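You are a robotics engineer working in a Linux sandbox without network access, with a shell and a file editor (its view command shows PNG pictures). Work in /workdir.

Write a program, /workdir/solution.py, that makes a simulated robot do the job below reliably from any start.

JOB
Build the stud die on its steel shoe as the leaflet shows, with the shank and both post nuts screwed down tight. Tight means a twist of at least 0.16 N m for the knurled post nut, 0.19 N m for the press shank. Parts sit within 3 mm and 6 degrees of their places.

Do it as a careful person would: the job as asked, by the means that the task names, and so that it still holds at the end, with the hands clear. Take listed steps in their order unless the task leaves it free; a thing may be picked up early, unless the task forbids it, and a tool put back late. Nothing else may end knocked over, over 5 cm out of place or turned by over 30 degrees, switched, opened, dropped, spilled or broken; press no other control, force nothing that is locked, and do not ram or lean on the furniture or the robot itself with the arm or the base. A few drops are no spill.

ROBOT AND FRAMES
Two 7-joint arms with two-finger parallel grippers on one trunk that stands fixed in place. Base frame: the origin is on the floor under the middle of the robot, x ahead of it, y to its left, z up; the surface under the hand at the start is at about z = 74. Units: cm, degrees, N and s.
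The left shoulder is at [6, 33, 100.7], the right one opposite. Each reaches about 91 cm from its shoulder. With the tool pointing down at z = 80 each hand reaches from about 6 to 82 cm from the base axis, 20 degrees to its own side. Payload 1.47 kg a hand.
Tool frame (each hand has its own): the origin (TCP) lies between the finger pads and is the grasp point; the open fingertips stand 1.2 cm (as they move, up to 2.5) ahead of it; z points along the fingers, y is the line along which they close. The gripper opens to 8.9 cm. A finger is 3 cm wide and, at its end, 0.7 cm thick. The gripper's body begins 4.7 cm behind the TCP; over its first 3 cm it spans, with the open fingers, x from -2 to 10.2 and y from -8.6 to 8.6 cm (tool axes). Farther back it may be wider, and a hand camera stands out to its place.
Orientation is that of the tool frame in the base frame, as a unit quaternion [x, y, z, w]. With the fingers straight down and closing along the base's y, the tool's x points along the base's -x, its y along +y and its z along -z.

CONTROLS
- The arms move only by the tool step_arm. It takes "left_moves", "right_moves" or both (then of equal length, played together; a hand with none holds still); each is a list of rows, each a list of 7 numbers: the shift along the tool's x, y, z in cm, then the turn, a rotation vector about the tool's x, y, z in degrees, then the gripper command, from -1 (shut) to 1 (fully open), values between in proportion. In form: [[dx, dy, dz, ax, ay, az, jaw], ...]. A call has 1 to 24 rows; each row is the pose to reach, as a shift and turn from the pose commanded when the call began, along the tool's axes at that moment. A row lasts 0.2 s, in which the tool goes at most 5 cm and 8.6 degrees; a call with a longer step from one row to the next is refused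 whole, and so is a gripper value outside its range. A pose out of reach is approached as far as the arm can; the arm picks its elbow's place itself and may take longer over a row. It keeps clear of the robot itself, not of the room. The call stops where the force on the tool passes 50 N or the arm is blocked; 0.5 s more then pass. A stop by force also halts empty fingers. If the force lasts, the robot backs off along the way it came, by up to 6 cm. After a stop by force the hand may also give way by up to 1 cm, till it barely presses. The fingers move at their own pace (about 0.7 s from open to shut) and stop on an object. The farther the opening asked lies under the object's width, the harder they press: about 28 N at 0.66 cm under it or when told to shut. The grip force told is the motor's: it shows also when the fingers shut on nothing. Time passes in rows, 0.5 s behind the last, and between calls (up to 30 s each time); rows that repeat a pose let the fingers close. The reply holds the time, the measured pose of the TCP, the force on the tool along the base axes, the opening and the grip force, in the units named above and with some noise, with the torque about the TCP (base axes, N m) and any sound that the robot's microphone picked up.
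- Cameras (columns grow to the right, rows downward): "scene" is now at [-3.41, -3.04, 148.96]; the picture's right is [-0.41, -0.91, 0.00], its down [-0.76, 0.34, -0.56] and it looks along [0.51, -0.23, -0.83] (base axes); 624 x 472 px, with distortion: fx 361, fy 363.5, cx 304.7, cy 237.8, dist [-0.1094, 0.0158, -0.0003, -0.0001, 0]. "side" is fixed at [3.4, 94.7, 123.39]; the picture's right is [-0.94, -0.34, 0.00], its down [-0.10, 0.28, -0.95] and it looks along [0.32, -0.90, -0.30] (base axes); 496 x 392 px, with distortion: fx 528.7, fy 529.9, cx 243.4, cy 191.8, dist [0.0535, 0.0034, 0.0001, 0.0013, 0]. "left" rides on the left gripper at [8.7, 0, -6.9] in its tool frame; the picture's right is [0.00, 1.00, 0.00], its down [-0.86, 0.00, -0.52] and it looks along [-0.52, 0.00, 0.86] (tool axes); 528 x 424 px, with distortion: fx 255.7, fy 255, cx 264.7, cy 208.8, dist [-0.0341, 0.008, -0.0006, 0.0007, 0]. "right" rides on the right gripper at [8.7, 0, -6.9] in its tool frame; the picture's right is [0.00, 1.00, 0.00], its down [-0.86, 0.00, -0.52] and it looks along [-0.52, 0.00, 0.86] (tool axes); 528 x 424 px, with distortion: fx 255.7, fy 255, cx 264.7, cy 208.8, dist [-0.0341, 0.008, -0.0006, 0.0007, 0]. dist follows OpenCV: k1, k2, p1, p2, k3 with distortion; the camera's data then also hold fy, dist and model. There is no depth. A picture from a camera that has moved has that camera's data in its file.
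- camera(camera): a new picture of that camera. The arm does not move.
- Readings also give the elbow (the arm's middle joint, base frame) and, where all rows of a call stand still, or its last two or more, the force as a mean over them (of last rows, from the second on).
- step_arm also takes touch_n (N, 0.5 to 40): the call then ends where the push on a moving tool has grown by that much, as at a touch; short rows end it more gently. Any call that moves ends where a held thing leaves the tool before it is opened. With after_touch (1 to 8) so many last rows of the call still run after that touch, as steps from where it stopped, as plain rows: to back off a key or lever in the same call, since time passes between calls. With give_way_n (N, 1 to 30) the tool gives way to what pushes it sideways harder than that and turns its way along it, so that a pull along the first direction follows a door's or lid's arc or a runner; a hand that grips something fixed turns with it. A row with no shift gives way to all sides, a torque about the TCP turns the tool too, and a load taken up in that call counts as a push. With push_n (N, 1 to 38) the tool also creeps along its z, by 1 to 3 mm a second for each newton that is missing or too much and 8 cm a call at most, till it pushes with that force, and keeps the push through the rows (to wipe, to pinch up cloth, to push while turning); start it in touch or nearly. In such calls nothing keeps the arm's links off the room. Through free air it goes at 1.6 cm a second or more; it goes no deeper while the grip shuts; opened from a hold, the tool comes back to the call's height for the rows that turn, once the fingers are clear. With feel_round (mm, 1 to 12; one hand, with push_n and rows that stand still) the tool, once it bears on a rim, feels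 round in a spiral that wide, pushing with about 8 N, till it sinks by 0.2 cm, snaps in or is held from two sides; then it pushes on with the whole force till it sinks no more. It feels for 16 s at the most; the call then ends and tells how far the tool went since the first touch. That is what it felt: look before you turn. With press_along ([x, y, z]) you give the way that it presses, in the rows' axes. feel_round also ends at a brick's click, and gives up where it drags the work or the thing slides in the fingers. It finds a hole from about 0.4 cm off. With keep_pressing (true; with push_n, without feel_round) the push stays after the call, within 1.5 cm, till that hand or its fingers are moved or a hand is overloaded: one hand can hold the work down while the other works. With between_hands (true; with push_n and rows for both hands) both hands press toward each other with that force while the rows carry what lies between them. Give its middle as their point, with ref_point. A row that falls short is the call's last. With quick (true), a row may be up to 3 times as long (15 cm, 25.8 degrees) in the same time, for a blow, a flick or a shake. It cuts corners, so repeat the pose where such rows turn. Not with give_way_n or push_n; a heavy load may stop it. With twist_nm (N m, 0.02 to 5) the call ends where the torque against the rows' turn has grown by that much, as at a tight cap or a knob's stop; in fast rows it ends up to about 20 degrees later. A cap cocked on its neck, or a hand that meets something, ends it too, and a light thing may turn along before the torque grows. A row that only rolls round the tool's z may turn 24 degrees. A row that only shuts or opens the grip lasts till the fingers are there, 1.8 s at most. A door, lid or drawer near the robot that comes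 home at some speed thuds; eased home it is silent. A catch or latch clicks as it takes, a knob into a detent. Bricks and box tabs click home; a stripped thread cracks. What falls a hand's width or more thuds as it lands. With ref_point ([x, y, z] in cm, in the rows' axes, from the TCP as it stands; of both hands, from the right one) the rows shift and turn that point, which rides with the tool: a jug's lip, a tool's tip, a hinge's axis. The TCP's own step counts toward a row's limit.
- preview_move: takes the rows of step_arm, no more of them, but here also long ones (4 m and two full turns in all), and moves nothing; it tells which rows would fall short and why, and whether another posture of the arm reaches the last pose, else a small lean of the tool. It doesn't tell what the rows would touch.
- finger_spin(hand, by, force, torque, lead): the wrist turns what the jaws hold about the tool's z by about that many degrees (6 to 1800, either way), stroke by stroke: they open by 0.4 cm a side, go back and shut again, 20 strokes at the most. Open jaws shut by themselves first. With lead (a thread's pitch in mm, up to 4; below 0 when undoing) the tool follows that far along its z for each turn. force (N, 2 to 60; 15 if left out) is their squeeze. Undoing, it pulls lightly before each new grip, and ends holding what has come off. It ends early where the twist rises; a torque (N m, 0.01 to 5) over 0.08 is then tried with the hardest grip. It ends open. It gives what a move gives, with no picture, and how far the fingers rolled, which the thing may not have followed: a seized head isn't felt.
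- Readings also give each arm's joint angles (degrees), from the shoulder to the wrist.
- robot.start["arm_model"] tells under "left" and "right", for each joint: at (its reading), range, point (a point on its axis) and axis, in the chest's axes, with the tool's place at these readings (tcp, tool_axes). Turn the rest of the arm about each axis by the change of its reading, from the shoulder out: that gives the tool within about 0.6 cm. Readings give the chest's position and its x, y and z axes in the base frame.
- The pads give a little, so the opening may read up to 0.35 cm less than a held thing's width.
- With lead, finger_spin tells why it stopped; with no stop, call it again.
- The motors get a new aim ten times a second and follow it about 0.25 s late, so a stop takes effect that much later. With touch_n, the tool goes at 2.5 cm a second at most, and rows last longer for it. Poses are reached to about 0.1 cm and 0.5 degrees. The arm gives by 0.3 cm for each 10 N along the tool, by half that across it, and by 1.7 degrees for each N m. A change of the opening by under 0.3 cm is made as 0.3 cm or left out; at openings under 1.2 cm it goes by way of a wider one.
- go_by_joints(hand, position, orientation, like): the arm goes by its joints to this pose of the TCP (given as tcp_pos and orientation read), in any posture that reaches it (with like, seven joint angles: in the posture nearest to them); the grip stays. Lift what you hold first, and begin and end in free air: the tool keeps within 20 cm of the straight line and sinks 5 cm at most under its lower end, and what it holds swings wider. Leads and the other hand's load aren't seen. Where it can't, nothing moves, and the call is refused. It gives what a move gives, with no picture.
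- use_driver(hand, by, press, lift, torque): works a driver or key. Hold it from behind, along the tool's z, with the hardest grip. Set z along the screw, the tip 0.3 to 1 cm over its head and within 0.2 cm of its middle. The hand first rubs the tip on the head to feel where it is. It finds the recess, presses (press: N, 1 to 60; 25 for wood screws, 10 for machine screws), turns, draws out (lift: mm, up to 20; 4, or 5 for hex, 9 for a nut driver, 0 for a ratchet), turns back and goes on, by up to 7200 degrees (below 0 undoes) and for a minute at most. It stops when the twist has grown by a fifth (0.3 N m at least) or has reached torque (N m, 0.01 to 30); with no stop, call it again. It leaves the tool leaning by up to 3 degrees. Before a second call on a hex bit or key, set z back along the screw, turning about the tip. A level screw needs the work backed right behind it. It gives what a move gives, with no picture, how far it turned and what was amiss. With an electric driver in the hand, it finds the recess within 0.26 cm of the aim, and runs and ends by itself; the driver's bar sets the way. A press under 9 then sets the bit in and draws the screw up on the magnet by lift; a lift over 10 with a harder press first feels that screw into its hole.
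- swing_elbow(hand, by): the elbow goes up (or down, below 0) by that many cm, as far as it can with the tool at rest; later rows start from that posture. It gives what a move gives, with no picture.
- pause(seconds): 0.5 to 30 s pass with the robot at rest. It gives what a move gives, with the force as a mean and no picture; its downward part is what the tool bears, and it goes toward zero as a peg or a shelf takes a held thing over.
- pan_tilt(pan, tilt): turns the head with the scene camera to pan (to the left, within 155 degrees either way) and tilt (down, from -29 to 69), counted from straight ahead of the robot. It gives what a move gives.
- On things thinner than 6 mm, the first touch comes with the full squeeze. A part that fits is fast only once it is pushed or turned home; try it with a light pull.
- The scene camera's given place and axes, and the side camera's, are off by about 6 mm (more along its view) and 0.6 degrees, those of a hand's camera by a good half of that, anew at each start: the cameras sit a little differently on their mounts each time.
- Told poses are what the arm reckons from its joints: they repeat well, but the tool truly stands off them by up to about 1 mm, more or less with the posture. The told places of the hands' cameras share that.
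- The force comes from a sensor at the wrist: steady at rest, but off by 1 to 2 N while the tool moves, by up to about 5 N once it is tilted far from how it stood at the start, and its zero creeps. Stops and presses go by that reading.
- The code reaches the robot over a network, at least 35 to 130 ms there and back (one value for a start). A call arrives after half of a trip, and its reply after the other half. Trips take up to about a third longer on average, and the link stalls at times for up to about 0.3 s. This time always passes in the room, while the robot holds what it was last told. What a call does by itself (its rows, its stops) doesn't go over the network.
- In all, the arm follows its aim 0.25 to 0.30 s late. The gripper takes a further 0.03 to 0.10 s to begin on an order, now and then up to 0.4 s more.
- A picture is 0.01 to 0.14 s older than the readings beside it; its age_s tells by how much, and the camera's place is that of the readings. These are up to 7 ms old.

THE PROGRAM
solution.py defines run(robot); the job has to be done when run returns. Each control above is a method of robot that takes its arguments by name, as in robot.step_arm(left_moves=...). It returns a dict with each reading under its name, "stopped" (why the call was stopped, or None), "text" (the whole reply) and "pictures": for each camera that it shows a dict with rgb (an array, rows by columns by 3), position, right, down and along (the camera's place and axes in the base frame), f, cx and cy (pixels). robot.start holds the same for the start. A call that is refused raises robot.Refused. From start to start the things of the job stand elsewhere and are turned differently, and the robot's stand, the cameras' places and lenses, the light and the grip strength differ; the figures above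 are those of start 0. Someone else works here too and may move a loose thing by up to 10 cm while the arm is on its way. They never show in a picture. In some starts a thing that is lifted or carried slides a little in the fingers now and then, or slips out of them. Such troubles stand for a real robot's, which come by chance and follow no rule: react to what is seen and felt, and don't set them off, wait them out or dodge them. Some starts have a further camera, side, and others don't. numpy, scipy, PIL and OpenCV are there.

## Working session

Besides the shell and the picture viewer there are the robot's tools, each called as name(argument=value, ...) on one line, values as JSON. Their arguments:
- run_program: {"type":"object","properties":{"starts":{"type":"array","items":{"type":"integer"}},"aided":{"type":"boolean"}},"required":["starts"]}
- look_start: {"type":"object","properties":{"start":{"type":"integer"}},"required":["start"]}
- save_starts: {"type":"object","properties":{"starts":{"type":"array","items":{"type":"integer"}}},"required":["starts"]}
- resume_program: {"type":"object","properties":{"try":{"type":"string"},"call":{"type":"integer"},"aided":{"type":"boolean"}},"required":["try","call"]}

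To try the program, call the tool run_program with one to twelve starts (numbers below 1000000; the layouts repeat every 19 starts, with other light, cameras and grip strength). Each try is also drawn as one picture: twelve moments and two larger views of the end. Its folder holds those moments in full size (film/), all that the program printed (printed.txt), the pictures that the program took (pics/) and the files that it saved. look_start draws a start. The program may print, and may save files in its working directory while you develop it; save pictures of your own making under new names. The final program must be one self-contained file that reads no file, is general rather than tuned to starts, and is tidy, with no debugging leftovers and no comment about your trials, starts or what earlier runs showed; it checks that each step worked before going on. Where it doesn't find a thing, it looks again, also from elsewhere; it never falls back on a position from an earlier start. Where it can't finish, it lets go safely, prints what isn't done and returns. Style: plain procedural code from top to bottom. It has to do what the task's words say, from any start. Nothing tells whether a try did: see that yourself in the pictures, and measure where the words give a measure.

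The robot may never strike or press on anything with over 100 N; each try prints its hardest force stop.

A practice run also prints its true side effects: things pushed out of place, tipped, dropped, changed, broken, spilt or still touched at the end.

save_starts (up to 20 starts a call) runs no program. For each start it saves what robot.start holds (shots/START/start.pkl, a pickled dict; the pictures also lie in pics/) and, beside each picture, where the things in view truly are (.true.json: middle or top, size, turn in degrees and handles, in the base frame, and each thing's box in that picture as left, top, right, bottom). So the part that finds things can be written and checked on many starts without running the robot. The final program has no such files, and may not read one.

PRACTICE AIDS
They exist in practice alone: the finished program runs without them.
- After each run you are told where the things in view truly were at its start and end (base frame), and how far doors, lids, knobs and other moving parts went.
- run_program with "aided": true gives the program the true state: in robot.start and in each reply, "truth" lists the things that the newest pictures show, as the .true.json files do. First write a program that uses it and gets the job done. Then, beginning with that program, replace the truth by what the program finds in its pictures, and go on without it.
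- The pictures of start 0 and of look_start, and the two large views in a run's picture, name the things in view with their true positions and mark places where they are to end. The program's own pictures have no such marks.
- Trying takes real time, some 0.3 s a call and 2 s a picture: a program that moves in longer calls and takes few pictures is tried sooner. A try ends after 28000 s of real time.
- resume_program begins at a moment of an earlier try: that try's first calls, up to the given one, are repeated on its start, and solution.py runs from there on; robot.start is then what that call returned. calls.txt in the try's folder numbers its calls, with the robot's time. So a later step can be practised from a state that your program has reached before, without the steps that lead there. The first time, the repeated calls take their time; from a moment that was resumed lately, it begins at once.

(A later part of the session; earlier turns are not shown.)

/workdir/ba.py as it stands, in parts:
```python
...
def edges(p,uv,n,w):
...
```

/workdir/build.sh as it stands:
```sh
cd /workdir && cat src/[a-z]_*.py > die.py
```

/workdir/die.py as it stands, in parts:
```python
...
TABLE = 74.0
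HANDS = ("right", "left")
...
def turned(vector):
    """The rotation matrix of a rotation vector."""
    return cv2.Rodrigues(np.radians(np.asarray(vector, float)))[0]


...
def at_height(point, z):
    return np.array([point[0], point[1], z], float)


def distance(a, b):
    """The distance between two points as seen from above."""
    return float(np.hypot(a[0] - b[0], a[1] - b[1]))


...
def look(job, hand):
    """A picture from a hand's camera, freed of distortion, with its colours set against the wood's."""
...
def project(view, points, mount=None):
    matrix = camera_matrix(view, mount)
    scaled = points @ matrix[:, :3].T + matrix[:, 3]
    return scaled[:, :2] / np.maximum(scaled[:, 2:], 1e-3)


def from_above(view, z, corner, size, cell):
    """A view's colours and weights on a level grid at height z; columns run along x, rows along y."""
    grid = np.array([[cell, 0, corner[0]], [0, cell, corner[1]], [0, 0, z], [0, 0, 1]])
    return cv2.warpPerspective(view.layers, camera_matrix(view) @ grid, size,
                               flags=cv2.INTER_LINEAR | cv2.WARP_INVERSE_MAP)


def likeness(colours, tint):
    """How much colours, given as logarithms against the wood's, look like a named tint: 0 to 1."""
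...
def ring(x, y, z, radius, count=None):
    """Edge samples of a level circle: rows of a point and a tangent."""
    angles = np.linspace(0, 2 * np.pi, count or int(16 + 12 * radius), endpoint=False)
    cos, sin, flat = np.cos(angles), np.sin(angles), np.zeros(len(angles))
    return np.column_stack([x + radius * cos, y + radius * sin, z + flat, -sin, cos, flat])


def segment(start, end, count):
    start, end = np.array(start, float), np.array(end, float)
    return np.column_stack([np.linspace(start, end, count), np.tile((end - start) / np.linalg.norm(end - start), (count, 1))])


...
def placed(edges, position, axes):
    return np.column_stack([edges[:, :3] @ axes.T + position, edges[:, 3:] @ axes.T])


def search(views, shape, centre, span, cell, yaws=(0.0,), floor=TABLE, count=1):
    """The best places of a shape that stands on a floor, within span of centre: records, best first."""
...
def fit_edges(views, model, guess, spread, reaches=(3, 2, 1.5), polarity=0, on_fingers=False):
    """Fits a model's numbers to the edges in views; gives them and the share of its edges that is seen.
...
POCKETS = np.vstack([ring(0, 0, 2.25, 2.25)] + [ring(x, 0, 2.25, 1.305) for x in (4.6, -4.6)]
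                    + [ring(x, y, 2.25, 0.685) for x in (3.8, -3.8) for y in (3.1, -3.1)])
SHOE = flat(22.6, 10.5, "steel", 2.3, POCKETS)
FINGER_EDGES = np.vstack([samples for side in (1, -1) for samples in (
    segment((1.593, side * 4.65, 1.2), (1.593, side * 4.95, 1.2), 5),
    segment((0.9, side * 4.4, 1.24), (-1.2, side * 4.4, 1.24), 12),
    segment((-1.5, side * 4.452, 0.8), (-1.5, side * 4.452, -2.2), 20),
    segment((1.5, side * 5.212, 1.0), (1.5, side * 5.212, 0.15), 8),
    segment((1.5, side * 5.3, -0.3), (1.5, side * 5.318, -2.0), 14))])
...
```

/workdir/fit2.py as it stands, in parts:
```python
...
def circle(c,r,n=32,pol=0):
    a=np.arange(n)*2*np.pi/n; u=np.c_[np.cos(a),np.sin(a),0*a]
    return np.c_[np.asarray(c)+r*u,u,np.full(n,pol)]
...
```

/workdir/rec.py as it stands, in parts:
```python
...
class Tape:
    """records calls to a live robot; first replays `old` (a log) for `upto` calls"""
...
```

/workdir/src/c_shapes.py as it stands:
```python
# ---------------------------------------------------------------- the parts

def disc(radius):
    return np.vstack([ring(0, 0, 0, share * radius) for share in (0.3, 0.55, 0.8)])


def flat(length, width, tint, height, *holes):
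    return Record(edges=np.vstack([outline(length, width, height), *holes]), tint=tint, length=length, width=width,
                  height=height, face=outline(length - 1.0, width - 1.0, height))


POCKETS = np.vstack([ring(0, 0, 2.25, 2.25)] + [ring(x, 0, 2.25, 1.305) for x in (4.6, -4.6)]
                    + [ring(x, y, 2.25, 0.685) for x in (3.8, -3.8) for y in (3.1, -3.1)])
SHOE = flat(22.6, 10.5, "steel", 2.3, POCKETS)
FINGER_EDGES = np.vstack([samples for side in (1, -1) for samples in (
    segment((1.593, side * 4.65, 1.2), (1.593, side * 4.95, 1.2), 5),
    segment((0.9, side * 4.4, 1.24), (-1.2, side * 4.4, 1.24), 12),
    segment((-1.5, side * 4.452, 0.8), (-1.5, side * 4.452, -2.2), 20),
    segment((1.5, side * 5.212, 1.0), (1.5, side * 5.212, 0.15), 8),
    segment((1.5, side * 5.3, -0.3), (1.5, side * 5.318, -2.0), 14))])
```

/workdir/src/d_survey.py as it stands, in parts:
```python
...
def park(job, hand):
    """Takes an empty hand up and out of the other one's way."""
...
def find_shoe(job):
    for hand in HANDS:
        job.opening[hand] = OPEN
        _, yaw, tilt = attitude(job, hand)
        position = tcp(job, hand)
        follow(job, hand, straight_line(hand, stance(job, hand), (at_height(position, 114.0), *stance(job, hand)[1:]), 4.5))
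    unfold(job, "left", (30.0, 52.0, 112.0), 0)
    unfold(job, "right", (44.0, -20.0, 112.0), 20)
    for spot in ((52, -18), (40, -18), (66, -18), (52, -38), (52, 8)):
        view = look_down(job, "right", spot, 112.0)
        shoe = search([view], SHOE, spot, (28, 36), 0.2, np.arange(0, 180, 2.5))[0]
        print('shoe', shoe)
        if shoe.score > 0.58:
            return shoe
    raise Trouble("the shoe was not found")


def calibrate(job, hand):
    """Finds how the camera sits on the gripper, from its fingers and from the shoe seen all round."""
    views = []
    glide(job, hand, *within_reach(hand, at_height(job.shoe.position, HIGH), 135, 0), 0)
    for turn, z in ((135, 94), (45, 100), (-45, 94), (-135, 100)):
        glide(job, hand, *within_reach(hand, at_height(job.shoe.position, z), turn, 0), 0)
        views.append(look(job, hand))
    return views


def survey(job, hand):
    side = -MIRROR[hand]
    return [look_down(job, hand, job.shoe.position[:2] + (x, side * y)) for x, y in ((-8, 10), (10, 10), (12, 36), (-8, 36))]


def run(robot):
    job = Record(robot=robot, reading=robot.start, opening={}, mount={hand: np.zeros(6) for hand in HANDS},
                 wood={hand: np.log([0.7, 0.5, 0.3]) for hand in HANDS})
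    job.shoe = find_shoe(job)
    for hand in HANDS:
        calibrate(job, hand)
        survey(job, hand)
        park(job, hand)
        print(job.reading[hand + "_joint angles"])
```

```bash
cd /workdir && python - <<'E'
s=open('src/d_survey.py').read()
s=s.replace('''        views.append(look(job, hand))
    return views
''','''        views.append(look(job, hand))

    def model(numbers, view):
        shoe = placed(POCKETS, numbers[6:9], turned(numbers[9:12]) @ turned([0, 0, job.shoe.yaw]))
        return np.vstack([shoe, placed(FINGER_EDGES, view.position, view.axes)]), numbers[:6]

    def fingers(numbers, view):
        return placed(FINGER_EDGES, view.position, view.axes), numbers

    loose = [0.25, 0.25, 0.3, 0.4, 0.4, 0.4]
    job.mount[hand][:] = fit_edges(views, fingers, np.zeros(6), loose, (12, 7, 4, 2), on_fingers=True)[0]
    shoe = search(views, SHOE, job.shoe.position, 2.0, 0.1, job.shoe.yaw + np.arange(-3, 3.1, 0.75))[0]
    polarity = np.concatenate([-np.ones(len(POCKETS)), np.zeros(len(FINGER_EDGES))])
    guess = [*job.mount[hand], *shoe.position, 0, 0, shoe.yaw - job.shoe.yaw]
    numbers, support = fit_edges(views, model, guess, loose + [0.3, 0.3, 0.1, 0.2, 0.2, 1.0], (4, 3, 2, 1.5), polarity, True)
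    job.mount[hand][:] = numbers[:6]
    print(hand, np.round(numbers, 2), round(support, 2), round(shoe.score, 2))
    if hand == "right":
        job.shoe.position, job.shoe.yaw = at_height(numbers[6:8], TABLE), job.shoe.yaw + numbers[11]
''')
s=s.replace('''        calibrate(job, hand)
        survey(job, hand)
        park(job, hand)
        print(job.reading[hand + "_joint angles"])
''','''        calibrate(job, hand)
        job.views += survey(job, hand)
        park(job, hand)
    return job
''').replace("opening={}, ","opening={}, views=[], ").replace("        print('shoe', shoe)\n","")
open('src/d_survey.py','w').write(s)
E
sh build.sh; cat > t8.py <<'E'
import glob,pickle,rec,die,time,numpy as np,sys
np.set_printoptions(suppress=True,linewidth=200)
for s in range(19,38):
    f=glob.glob(f'runs/01[012]_start{s}/log.pkl')[0]; t=time.time()
    job=die.run(rec.Tape(None,f)); job.robot=None
    pickle.dump(job,open(f'tmp/job{s}.pkl','wb'))
print(time.time()-t)
E
python t8.py
```

```text
right [  0.15   0.33  -0.15  -0.31   0.09  -0.02  50.16 -30.05  74.05   0.07  -0.16   0.09] 0.97 0.83
left [  0.15   0.17   0.21  -0.17   0.24  -0.14  50.03 -29.99  73.85   0.12   0.02  -0.16] 0.89 0.78
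right [ -0.19   0.12  -0.08   0.09  -0.51  -0.19  49.97 -19.93  73.88   0.09  -0.04   0.17] 0.96 0.84
left [  0.11  -0.11   0.21   0.     0.01   0.13  50.01 -19.88  73.88  -0.01  -0.1   -0.15] 0.96 0.74
right [ -0.    -0.24  -0.11  -0.58  -0.07   0.34  55.08 -29.84  73.97   0.09  -0.07   0.21] 0.95 0.85
left [  0.62  -0.41  -0.35  -0.    -0.2    0.01  54.96 -29.96  73.86   0.25   0.07  -0.26] 0.86 0.62
right [ -0.35  -0.26   0.11  -0.01  -0.44  -0.18  54.99 -19.88  73.96   0.21  -0.04  -0.11] 0.94 0.86
left [ -0.42   0.27   0.67   0.33   0.11  -0.11  54.9  -19.99  73.75   0.08   0.05   0.21] 0.85 0.71
right [ -0.32   0.27   1.06  -0.1   -0.23   0.09  44.97 -14.96  73.92   0.03  -0.02   0.08] 0.92 0.85
left [ -0.01  -0.09  -0.07  -1.02  -0.76  -0.11  45.36 -14.7   74.22   0.04   0.01  -0.02] 0.33 0.49
right [  0.09  -0.1    0.12   0.13  -0.31   0.18  54.94 -15.01  73.78  -0.08  -0.03   0.09] 0.91 0.88
left [  0.08   0.06   0.01  -0.33  -0.43  -0.23  54.99 -15.02  73.95   0.06  -0.06   0.04] 0.98 0.81
right [  0.09   0.17   0.2   -0.1   -0.16   0.06  55.03 -24.98  73.84   0.06  -0.04   0.05] 0.94 0.86
left [  0.32   0.22  -0.12  -0.49   0.14  -0.17  55.03 -24.99  73.89   0.07  -0.07  -0.11] 0.94 0.73
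right [-0.43 -0.06  0.47  0.01 -0.08 -0.14 49.94 -9.96 73.88  0.07 -0.05  0.16] 0.94 0.69
left [ 0.12 -0.02  0.23 -0.03  0.16 -0.07 50.03 -9.97 73.83  0.1  -0.08 -0.06] 0.97 0.82
right [  0.08   0.46   0.22  -2.06  -1.32   2.54  45.43 -29.66  73.94   0.1   -0.02  -2.77] 0.38 0.46
left [ -0.05  -0.15  -0.37   0.19   0.14  -0.12  45.02 -29.96  73.79   0.15   0.05   2.76] 0.92 0.85
right [ -0.07  -0.31   0.36   0.14  -0.18   0.25  65.07 -10.    73.87   0.03  -0.02  -0.06] 0.91 0.84
left [ -0.15   0.05   0.77  -0.43  -0.05  -0.24  65.06 -10.    73.91   0.12   0.06   0.1 ] 0.94 0.87
right [  0.08  -0.12   0.24   0.07   0.01  -0.11  50.04 -25.    73.9    0.     0.05   0.12] 0.94 0.89
left [  0.13  -0.18   0.42  -0.34   0.14   0.31  50.02 -25.02  73.88   0.07   0.07  -0.12] 0.96 0.83
right [-0.15  0.08  0.36  2.72  0.09 -0.77 39.35 -4.59 73.88  0.11  0.06  1.03] 0.35 0.41
left [-0.42 -0.02  0.35 -0.38 -0.13 -0.41 40.01 -5.03 73.92  0.04 -0.02 -0.9 ] 0.9 0.7
right [  0.42   0.14   0.02  -0.15  -0.76   2.32  54.79 -25.45  74.4    0.1    0.07  -2.26] 0.37 0.48
left [  0.24  -0.1    0.11   0.32  -0.07  -0.5   55.   -25.01  73.91   0.14   0.1    2.28] 0.96 0.72
right [  0.43   0.1   -0.37  -0.19  -0.28   0.    50.02 -25.02  73.82   0.05  -0.03  -0.04] 0.95 0.68
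left [  0.02  -0.2    0.57  -0.34  -0.44   0.09  50.03 -25.01  73.93   0.11   0.04  -0.04] 0.97 0.82
right [ -0.04  -0.28   0.45   0.08  -0.4   -0.18  39.97 -24.99  73.9    0.07  -0.02   0.14] 0.97 0.8
left [ -0.48  -0.08   0.59   0.36   0.13   0.21  39.98 -24.98  73.85  -0.04  -0.01  -0.12] 0.87 0.81
right [  0.27  -0.3   -0.07  -0.24  -0.12  -0.16  50.03 -14.98  73.8    0.01  -0.04   0.25] 0.9 0.82
left [  0.42   0.05  -0.44  -0.13  -0.07  -0.31  49.99 -15.01  73.88  -0.03  -0.1   -0.21] 0.96 0.67
right [  0.06  -0.07   0.18   0.05  -0.02   0.05  49.99 -10.    73.96   0.08  -0.04  -0.02] 0.98 0.86
left [ 0.2   0.24  0.22 -0.34 -0.17 -0.12 50.04 -9.99 73.79  0.06 -0.1   0.15] 0.93 0.8
right [ 0.17  0.29 -0.6   0.27  0.15 -0.21 59.94 -9.94 73.94  0.01 -0.02  0.2 ] 0.97 0.81
left [-0.2  -0.3   0.68 -0.26 -0.03 -0.31 60.   -9.96 73.95  0.04 -0.04 -0.11] 0.95 0.78
right [  0.44  -0.38  -0.28  -0.2   -0.07  -0.13  50.   -19.99  73.86  -0.     0.02  -0.04] 0.9 0.7
left [ -0.05   0.07   0.35  -0.22   0.25   0.16  50.06 -19.85  73.82   0.09  -0.06   0.16] 0.97 0.83
2.4144957065582275
```

```bash
cd /workdir && python - <<'E'
s=open('src/c_shapes.py').read()
a=s.index('FINGER_EDGES')
s=s[:a]+'''FINGER_EDGES = np.vstack([samples * [1, side, 1, side, 1, side] for side in (1, -1) for samples in (
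    segment((1.593, 4.95, 1.2), (1.593, 4.65, 1.2), 5), segment((0.9, 4.4, 1.24), (-1.2, 4.4, 1.24), 12),
    segment((-1.5, 4.452, 0.8), (-1.5, 4.452, -2.2), 20), segment((1.5, 5.212, 0.15), (1.5, 5.212, 1.0), 8),
    segment((1.5, 5.318, -2.0), (1.5, 5.3, -0.3), 14))])


'''
open('src/c_shapes.py','w').write(s)
s=open('src/d_survey.py').read()
a=s.index('    def fingers(numbers'); b=s.index('    job.mount[hand][:] = numbers[:6]')
s=s[:a]+'''    spread = [0.25, 0.25, 0.35, 0.3, 0.3, 0.3, 0.5, 0.5, 0.1, 0.2, 0.2, 1.0]
    guess = [0, 0, 0, 0, 0, 0, *job.shoe.position, 0, 0, 0]
    numbers, support = fit_edges(views, model, guess, spread, (14, 10, 7, 5, 3, 2, 1.5), -1, True)
    job.cal[hand]=views
'''+s[b:].replace(', round(shoe.score, 2))',')').replace('views=[], ','views=[], cal={}, ')
open('src/d_survey.py','w').write(s)
E
sh build.sh; python t8.py
```

```text
right [  0.14   0.32  -0.15  -0.32   0.09  -0.04  50.17 -30.05  74.05   0.07  -0.16   0.1 ] 0.94
left [  0.15   0.17   0.22  -0.16   0.23  -0.11  50.02 -29.99  73.85   0.15   0.02  -0.21] 0.88
right [ -0.19   0.12  -0.07   0.09  -0.51  -0.17  49.97 -19.93  73.88   0.09  -0.05   0.15] 0.94
left [  0.11  -0.11   0.21  -0.     0.     0.13  50.01 -19.88  73.89  -0.02  -0.1   -0.13] 0.95
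right [ -0.    -0.25  -0.11  -0.59  -0.07   0.29  55.08 -29.84  73.97   0.09  -0.07   0.26] 0.93
left [  0.62  -0.43  -0.35  -0.02  -0.19  -0.08  54.98 -29.95  73.85   0.24   0.05  -0.21] 0.84
right [ -0.35  -0.26   0.11  -0.01  -0.44  -0.18  54.99 -19.88  73.95   0.21  -0.05  -0.11] 0.91
left [ -0.42   0.28   0.67   0.33   0.11  -0.09  54.9  -19.99  73.75   0.08   0.06   0.19] 0.84
right [ -0.32   0.27   1.07  -0.1   -0.23   0.11  44.96 -14.96  73.91   0.03  -0.02   0.05] 0.9
left [  0.34   0.33  -0.3   -1.19  -0.77   0.77  44.98 -14.98  74.32   0.18  -0.03  -0.9 ] 0.7
right [  0.09  -0.11   0.13   0.13  -0.31   0.12  54.94 -15.01  73.78  -0.07  -0.03   0.14] 0.9
left [  0.08   0.06   0.01  -0.32  -0.43  -0.22  54.99 -15.02  73.94   0.06  -0.06  -0.03] 0.96
right [  0.08   0.17   0.21  -0.1   -0.16   0.07  55.03 -24.98  73.83   0.06  -0.05   0.04] 0.91
left [  0.32   0.22  -0.12  -0.48   0.13  -0.14  55.03 -24.99  73.89   0.07  -0.07  -0.12] 0.93
right [-0.43 -0.06  0.47  0.   -0.08 -0.14 49.94 -9.96 73.88  0.07 -0.05  0.16] 0.91
left [ 0.12 -0.02  0.23 -0.03  0.16 -0.06 50.03 -9.97 73.84  0.1  -0.08 -0.07] 0.95
right [ -0.41   0.4    0.07  -0.29  -0.06  -0.18  44.99 -30.04  73.79  -0.02   0.01   0.01] 0.88
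left [ -0.05  -0.15  -0.36   0.2    0.14  -0.06  45.01 -29.96  73.78   0.15   0.05  -0.07] 0.9
right [ -0.07  -0.32   0.36   0.13  -0.17   0.22  65.07 -10.    73.86   0.03  -0.02  -0.03] 0.89
left [ -0.15   0.05   0.77  -0.43  -0.05  -0.21  65.06 -10.    73.91   0.12   0.06   0.05] 0.94
right [  0.08  -0.12   0.24   0.07   0.01  -0.13  50.04 -25.    73.9    0.01   0.05   0.14] 0.93
left [  0.13  -0.19   0.42  -0.34   0.14   0.3   50.02 -25.02  73.88   0.07   0.07  -0.13] 0.94
right [-0.55 -0.3   0.38 -0.   -0.   -0.03 39.97 -5.08 73.9   0.02 -0.06  0.06] 0.92
left [-0.42 -0.01  0.35 -0.38 -0.14 -0.36 40.01 -5.03 73.91  0.04 -0.03  0.02] 0.88
right [ -0.15  -0.51   0.64   0.23   0.05   0.03  55.02 -25.01  73.86   0.08  -0.     0.02] 0.88
left [  0.24  -0.09   0.11   0.32  -0.07  -0.48  54.99 -25.01  73.91   0.14   0.1   -0.02] 0.94
right [  0.43   0.09  -0.36  -0.19  -0.28  -0.02  50.02 -25.02  73.83   0.05  -0.03  -0.02] 0.93
left [  0.02  -0.2    0.57  -0.34  -0.44   0.08  50.03 -25.01  73.93   0.1    0.04  -0.05] 0.96
right [ -0.04  -0.27   0.46   0.08  -0.4   -0.16  39.97 -24.99  73.9    0.07  -0.02   0.11] 0.95
left [ -0.48  -0.08   0.59   0.36   0.12   0.19  39.98 -24.98  73.85  -0.04  -0.01  -0.07] 0.87
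right [  0.27  -0.31  -0.07  -0.24  -0.12  -0.2   50.03 -14.98  73.79   0.01  -0.04   0.3 ] 0.88
left [  0.42   0.05  -0.44  -0.12  -0.08  -0.29  49.99 -15.01  73.88  -0.03  -0.1   -0.26] 0.95
right [  0.06  -0.07   0.18   0.04  -0.02   0.03  49.99 -10.    73.96   0.08  -0.04  -0.  ] 0.96
left [ 0.2   0.25  0.22 -0.34 -0.17 -0.09 50.04 -9.99 73.79  0.06 -0.1   0.1 ] 0.92
right [ 0.17  0.3  -0.6   0.28  0.15 -0.19 59.94 -9.94 73.94  0.   -0.02  0.18] 0.95
left [-0.2  -0.3   0.68 -0.26 -0.03 -0.31 60.   -9.96 73.95  0.04 -0.04 -0.1 ] 0.94
right [  0.44  -0.38  -0.28  -0.21  -0.07  -0.13  50.   -19.99  73.86  -0.     0.02  -0.04] 0.88
left [ -0.05   0.07   0.35  -0.22   0.25   0.17  50.06 -19.85  73.82   0.09  -0.06   0.15] 0.96
2.3581044673919678
```

```bash
cd /workdir && cat > dv.py <<'E'
import pickle,numpy as np,cv2
from die import *
np.set_printoptions(suppress=True,linewidth=200,precision=3)
def J(s): return pickle.load(open(f'tmp/job{s}.pkl','rb'))
def show(view,edges=None,box=None,S=3,mount=None,centre=None,half=60):
    im=(np.clip(view.image*1.25,0,1)**0.65*255).astype(np.uint8)[:,:,::-1]
    if centre is not None:
        u=project(view,np.array([centre],float))[0].astype(int); box=(u[0]-half,u[1]-half,u[0]+half,u[1]+half)
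    x0,y0,x1,y1=box or (0,0,528,424)
    im=cv2.warpAffine(np.ascontiguousarray(im),np.array([[S,0,(.5-x0)*S-.5],[0,S,(.5-y0)*S-.5]]),(int((x1-x0)*S),int((y1-y0)*S)),flags=cv2.INTER_CUBIC)
    if edges is not None:
        for u in project(view,edges[:,:3],mount):
            if np.abs(u).max()<3000: cv2.circle(im,tuple(np.round((u-[x0,y0]+.5)*S-.5).astype(int).tolist()),1,(0,255,0),-1)
    return im
def tile(ims,cols,out='tmp/m.png',labels=None):
    h=max(i.shape[0] for i in ims); w=max(i.shape[1] for i in ims); M=np.zeros(((len(ims)+cols-1)//cols*h,cols*w,3),np.uint8)
    for k,i in enumerate(ims):
        M[k//cols*h:k//cols*h+i.shape[0],k%cols*w:k%cols*w+i.shape[1]]=i
        if labels: cv2.putText(M,str(labels[k]),(k%cols*w+3,k//cols*h+12),0,0.42,(0,255,255),1)
    cv2.imwrite(out,M)
E
python - <<'E'
from dv import *
j=J(23); v=j.cal['left']
tile([show(w,placed(FINGER_EDGES,w.position,w.axes),(90,220,440,370),2) for w in v],2)
# table height by photo-consistency
out=[]
for s in range(19,38):
    j=J(s)
    for h in HANDS:
        V=j.cal[h]; zs=np.arange(73.2,74.81,.2); c=[]
        for z in zs:
            P=[from_above(v,z,j.shoe.position[:2]-25,(330,330),.15) for v in V]; F=[]
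            for p in P:
                m=cv2.erode(((likeness(p[...,:3],'wood')>.9)&(p[...,3]>.08)).astype(np.uint8),np.ones((25,25)))
                g=p[...,:3].mean(2); F.append((cv2.GaussianBlur(g,(0,0),1.5)-cv2.GaussianBlur(g,(0,0),6),m))
            c.append(F)
        sc=[]
        M=[np.min([F[i][1] for F in c],0)>0 for i in range(4)]
        for F in c: sc.append(sum((((F[a][0]-F[b][0])**2)[M[a]&M[b]]).sum() for a in range(4) for b in range(a)))
        q=np.polyfit(zs-74,sc,2); out.append((-q[1]/2/q[0],j.mount[h][2]))
out=np.array(out); print(out[:,0].round(2),np.median(out,0))
E
```

```text
[-0.13 -0.35 -0.22 -0.21 -0.17 -0.33 -0.19 -0.31 -0.19  0.28 -0.36 -0.26 -0.35 -0.36 -0.2  -0.26 -0.39 -0.3  -0.35 -0.26 -0.25 -0.27 -0.22 -0.2  -0.27 -0.26 -0.37 -0.24 -0.26 -0.26 -0.28 -0.27 -0.24
 -0.39 -0.27 -0.21 -0.31 -0.31] [-0.263  0.209]
```

View /workdir/tmp/m.png

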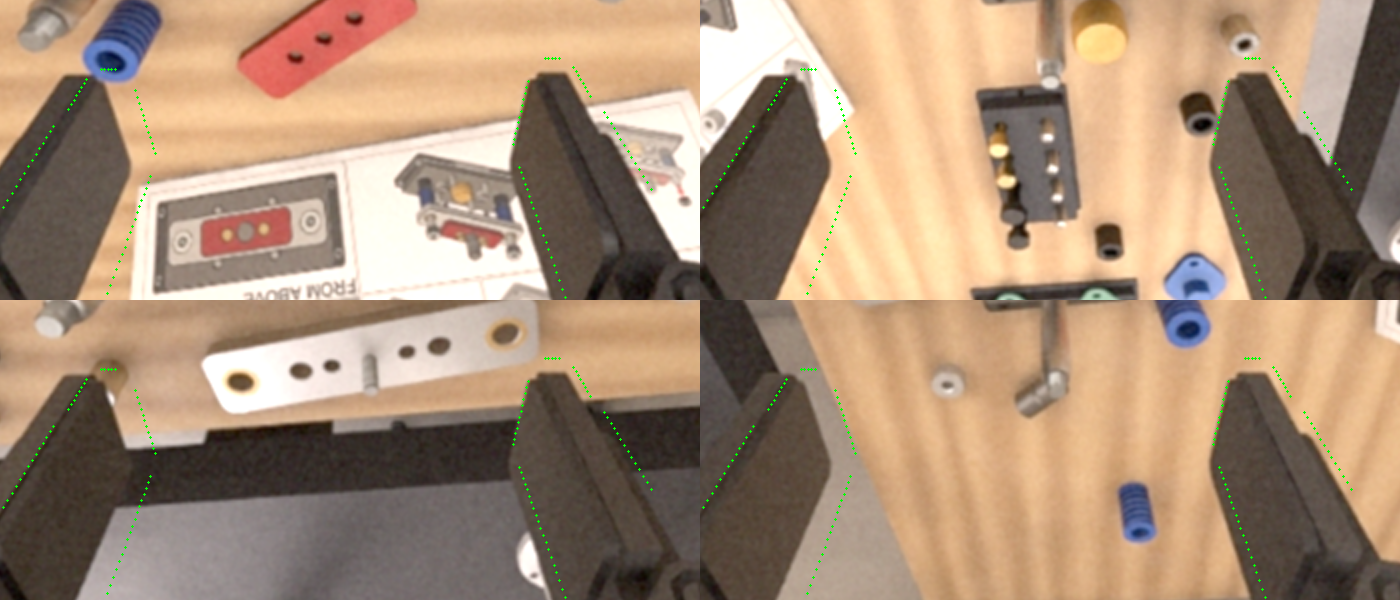

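```bash
cd /workdir && python - <<'E'
s=open('src/c_shapes.py').read()
s=s.replace('''    segment((1.593, 4.95, 1.2), (1.593, 4.65, 1.2), 5), segment((0.9, 4.4, 1.24), (-1.2, 4.4, 1.24), 12),
    segment((-1.5, 4.452, 0.8), (-1.5, 4.452, -2.2), 20), segment((1.5, 5.212, 0.15), (1.5, 5.212, 1.0), 8),
    segment((1.5, 5.318, -2.0), (1.5, 5.3, -0.3), 14))])''','''    segment((1.593, 4.95, 0.95), (1.593, 4.65, 0.95), 5), segment((0.9, 4.4, 0.99), (-1.2, 4.4, 0.99), 12),
    segment((-1.5, 4.452, 0.55), (-1.5, 4.452, -2.45), 20), segment((1.5, 5.212, -0.1), (1.5, 5.212, 0.75), 8),
    segment((1.5, 5.318, -2.25), (1.5, 5.3, -0.55), 14))])''').replace('0, 2.25, 2.25)','0, 2.39, 2.25)').replace(', 2.25, 1.305',', 2.39, 1.305').replace(', 2.25, 0.685',', 2.39, 0.685').replace('"steel", 2.3,','"steel", 2.4,')
open('src/c_shapes.py','w').write(s)
s=open('src/d_survey.py').read()
a=s.index('    guess = [0, 0'); b=s.index('    job.cal[hand]')
s=s[:a]+'''    fits = [fit_edges(views, model, [0, 0, depth, 0, 0, 0, *job.shoe.position, 0, 0, 0], spread,
                      (16, 11, 7, 5, 3, 2, 1.5), -1, True) for depth in (-0.5, 0.0, 0.5)]
    numbers, support = max(fits, key=lambda fit: fit[1])
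'''+s[b:]
open('src/d_survey.py','w').write(s)
E
sh build.sh; python t8.py | awk '{print $1,$(NF)}' | tr '\n' ' '; python - <<'E'
from dv import *
ims=[]
for s in (23,28,30):
    j=J(s); c=j.shoe.position[:2]+[-28,-66]; size=(400,860); cell=.15
    P=[from_above(v,74.0,c,size,cell) for v in j.views]
    w=np.array([p[...,3] for p in P]); col=(np.array([p[...,:3] for p in P])*w[...,None]).sum(0)/(w.sum(0)[...,None]+1e-6)
    wood=(np.array([likeness(p[...,:3],'wood') for p in P])*w).sum(0)/(w.sum(0)+1e-3)
    a=(np.clip(np.exp(col)*[.7,.5,.3],0,1)*255).astype(np.uint8)[:,:,::-1]; b=cv2.cvtColor((wood*255).astype(np.uint8),8)
    ims+=[np.ascontiguousarray(x.transpose(1,0,2)[::-1,::-1]) for x in (a,b)]
tile(ims,2)
E
```

```text
right 0.94 left 0.88 right 0.94 left 0.95 right 0.93 left 0.85 right 0.91 left 0.84 right 0.9 left 0.89 right 0.89 left 0.96 right 0.9 left 0.93 right 0.91 left 0.95 right 0.88 left 0.9 right 0.9 left 0.94 right 0.93 left 0.94 right 0.92 left 0.88 right 0.87 left 0.95 right 0.93 left 0.96 right 0.95 left 0.87 right 0.89 left 0.95 right 0.96 left 0.93 right 0.95 left 0.94 right 0.88 left 0.96 4.231668710708618 4.231668710708618 
```

View /workdir/tmp/m.png

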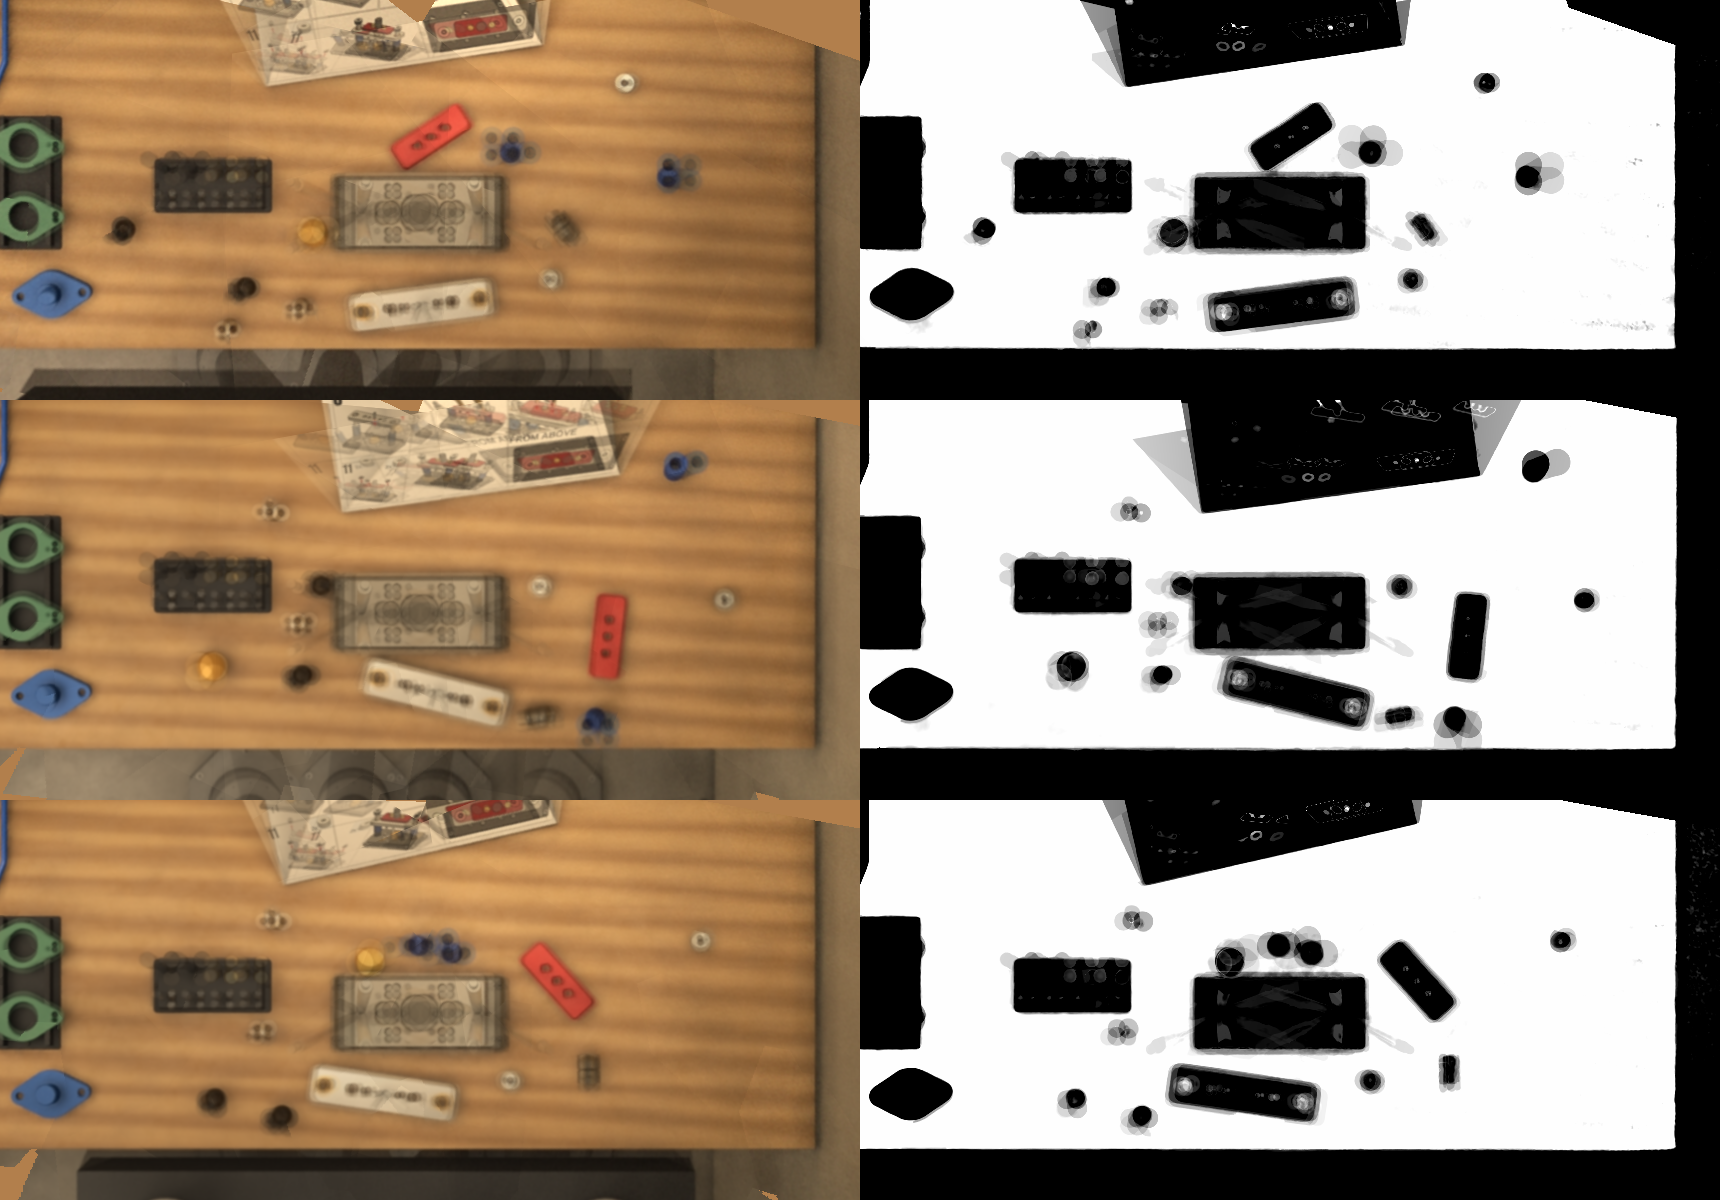

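```bash
cd /workdir && python - <<'E'
s=open('src/c_shapes.py').read()
s=s.replace('''POCKETS =''','''def upright(width, height, tint, rim, bore=None):
    """A round part that stands on end; rim and bore are the radii of the edges on its top."""
    edges = [ring(0, 0, height, radius) for radius in (rim, bore) if radius]
    face = ring(0, 0, 0, (rim + bore) / 2) if bore else disc(rim)
    return Record(edges=np.vstack(edges), face=face, tint=tint, length=width, width=width, height=height)


POCKETS =''')
s=s.replace('''FINGER_EDGES =''','''RACK = flat(16.0, 7.0, "dark", 1.8)
LEAFLET = Record(edges=segment((-21, 0, 0), (21, 0, 0), 100), tint="steel",
                 face=np.vstack([segment((-21, y, 0), (21, y, 0), 100) for y in (0.4, 0.8)]))
SHAPES = {
    "punch plate": flat(21.6, 5.4, "steel", 1.3, *[ring(side * x, 0, 1.3, radius) for side in (1, -1)
                                                   for x, radius in ((8.8, 0.88), (4.6, 0.756), (2.5, 0.545))]),
    "keeper plate": flat(12.4, 4.4, "red", 1.0, *[ring(x, 0, 1.0, 0.54) for x in (-2.5, 0, 2.5)]),
    "die spring": upright(3.15, 4.5, "blue", 1.57, 0.85),
    "bronze pilot": upright(4.3, 3.2, "gold", 2.0),
    "stop collar": upright(3.0, 2.5, "dark", 1.49, 0.94),
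    "anvil": upright(2.4, 2.6, "steel", 1.15, 0.61),
    "post nut": upright(2.75, 1.2, "steel", 1.37, 0.48),
    "shank": flat(4.15, 2.5, "steel", 1.25),
    "nest pin": upright(1.2, 3.4, "steel", 0.55),
    "punch": upright(2.16, 4.9, "dark", 1.08),
    "headed dowel": upright(1.6, 4.2, "gold", 0.78),
}
FINGER_EDGES =''')
open('src/c_shapes.py','w').write(s)
E
sh build.sh; cat > t9.py <<'E'
from dv import *
import glob,json,time
def truth(s):
    T={}
    for f in glob.glob(f'shots/{s%19}/pics/*.true.json'):
        for t in json.load(open(f))['things']: T[(t['name'],tuple(t['centre']))]=t
    return list(T.values())
N={'punch plate':1,'keeper plate':1,'die spring':2,'bronze pilot':1,'stop collar':2,'anvil':2,'post nut':2,'shank':1,'nest pin':4,'punch':2,'headed dowel':2}
if __name__=='__main__':
  for s in range(19,38):
    j=J(s); T=truth(s); S=j.shoe.position; t0=time.time(); o=[]
    rack=search(j.views,RACK,S+[2,0,0],(26,52),.2,np.arange(0,180,3))[0]
    lf=search(j.views,LEAFLET,S+[17,0,0],(12,20),.2,np.arange(-130,-50,1.))[0]
    o.append('rack %.2f %s lf %.2f'%(rack.score,(rack.position-S)[:2].round(0),lf.score))
    for k,sh in SHAPES.items():
        inr=k in('nest pin','punch','headed dowel'); rnd=sh.length==sh.width
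        f=search(j.views,sh,rack.position if inr else S+[3,0,0],(4,8) if inr else (24,52),.1 if rnd else .2,(0,) if rnd else np.arange(0,180,3 if sh.length>5 else 10),TABLE+.3*inr,count=N[k]+8)
        tt=[t for t in T if t['name']==k]
        if len(tt)==N[k]:
            good=[g for g in f if min(distance(g.position,t['centre']) for t in tt)<.6]; bad=[g for g in f if min(distance(g.position,t['centre']) for t in tt)>(.6 if rnd else 8)]
            o.append('%s %s/%d'%(k.split()[-1][:3],'-' if len(good)<N[k] else int(100*good[N[k]-1].score),100*bad[0].score if bad else 0))
        else: o.append('%s %s'%(k.split()[-1][:3],','.join(str(int(100*g.score)) for g in f[:N[k]+1])))
    print(s,' '.join(o),round(time.time()-t0))
E
python t9.py
```

```text
19 rack 0.78 [ 4. 31.] lf 0.90 pla 92/49 pla 84/28 spr 84/35 pil 85/39 col 76/53 anv 86/74 nut 93,90,58 sha 63,60 pin 87/48 pun 72/43 dow 91,90,34 9
20 rack 0.81 [ 4. 31.] lf 0.95 pla 92/49 pla 85/28 spr 82/36 pil 89/37 col 83/57 anv 90/72 nut 95,94,59 sha 66,62 pin 84/49 pun 80/44 dow 95,90,35 9
21 rack 0.81 [ 4. 31.] lf 0.94 pla 91/49 pla 85/26 spr 92/35 pil 81/38 col 82/56 anv 88/66 nut 96,96,58 sha 71,65 pin 89/51 pun 81/48 dow 75,74,34 9
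22 rack 0.74 [ 4. 31.] lf 0.94 pla 92/44 pla 87/26 spr 91/37 pil 87/38 col 81/52 anv 76/68 nut 96,96,56 sha 62,59 pin 86/54 pun 72/47 dow 90,88,33 9
23 rack 0.78 [ 4. 31.] lf 0.95 pla 92/44 pla 86/30 spr 89/39 pil 81/42 col 84/53 anv 88/69 nut 96,95,61 sha 70,62 pin 88/49 pun 74/44 dow 90,88,30 8
24 rack 0.79 [ 4. 31.] lf 0.93 pla 92/48 pla 83/25 spr 84/36 pil 84/38 col 62/57 anv 89/65 nut 94,94,57 sha 61,57 pin 85/49 pun 75/44 dow 94,90,33 9
25 rack 0.80 [ 4. 31.] lf 0.94 pla 92/43 pla 83/27 spr 81/36 pil 86/38 col 82/55 anv 92/74 nut 96,91,58 sha 62,60 pin 84/51 pun 77/46 dow 91,88,36 8
26 rack 0.75 [ 4. 31.] lf 0.91 pla 91/50 pla 85/26 spr 90/38 pil 87/39 col 87/53 anv 85/79 nut 95,94,59 sha 61,60 pin 87/47 pun 62/47 dow 92,90,29 9
27 rack 0.80 [ 4. 31.] lf 0.94 pla 93/52 pla 85/28 spr 86/38 pil 91/42 col 87/55 anv 86/73 nut 96,96,61 sha 66,65 pin 85/47 pun 77/44 dow 93,89,32 9
28 rack 0.77 [ 4. 31.] lf 0.94 pla 92/49 pla 86/26 spr 90/39 pil 88/45 col 83/56 anv 90/72 nut 96,95,57 sha 62,62 pin 91/48 pun 73/43 dow 96,93,32 8
29 rack 0.79 [ 4. 31.] lf 0.95 pla 94/42 pla 82/28 spr 82/36 pil 83/40 col 78/57 anv 88/66 nut 96,95,58 sha 67,62 pin 84/50 pun 75/42 dow 91,89,35 8
30 rack 0.80 [ 4. 31.] lf 0.94 pla 93/42 pla 83/26 spr 81/37 pil 89/39 col 86/56 anv 89/69 nut 96,94,57 sha 64,59 pin 87/51 pun 80/43 dow 91,89,36 8
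31 rack 0.80 [ 4. 31.] lf 0.92 pla 89/48 pla 84/25 spr 84/36 pil 89/38 col 81/56 anv 87/69 nut 97,95,56 sha 62,59 pin 88/50 pun 76/42 dow 87,87,33 8
32 rack 0.83 [ 4. 31.] lf 0.94 pla 92/47 pla 83/28 spr 84/36 pil 85/41 col 85/56 anv 91/70 nut 97,96,60 sha 66,64 pin 87/47 pun 73/45 dow 93,89,35 8
33 rack 0.78 [ 4. 31.] lf 0.93 pla 95/49 pla 84/27 spr 83/37 pil 86/38 col 81/56 anv 92/75 nut 97,96,58 sha 63,60 pin 90/50 pun 73/46 dow 94,91,34 8
34 rack 0.79 [ 4. 31.] lf 0.92 pla 92/46 pla 82/26 spr 79/34 pil 84/37 col 82/58 anv 90/73 nut 95,94,56 sha 65,62 pin 83/50 pun 73/44 dow 87,86,39 8
35 rack 0.77 [ 4. 31.] lf 0.94 pla 92/45 pla 84/27 spr 87/36 pil 79/39 col 83/58 anv 91/72 nut 96,96,58 sha 62,60 pin 85/52 pun 73/44 dow 94,91,35 8
36 rack 0.81 [ 4. 31.] lf 0.93 pla 92/50 pla 83/25 spr 85/37 pil 81/35 col 87/56 anv 95/68 nut 96,96,61 sha 68,67 pin 83/48 pun 74/44 dow 87,86,35 8
37 rack 0.80 [ 4. 31.] lf 0.95 pla 90/49 pla 83/30 spr 84/36 pil 83/36 col 88/56 anv 92/73 nut 96,95,56 sha 68,65 pin 85/49 pun 79/45 dow 93,88,36 8
```

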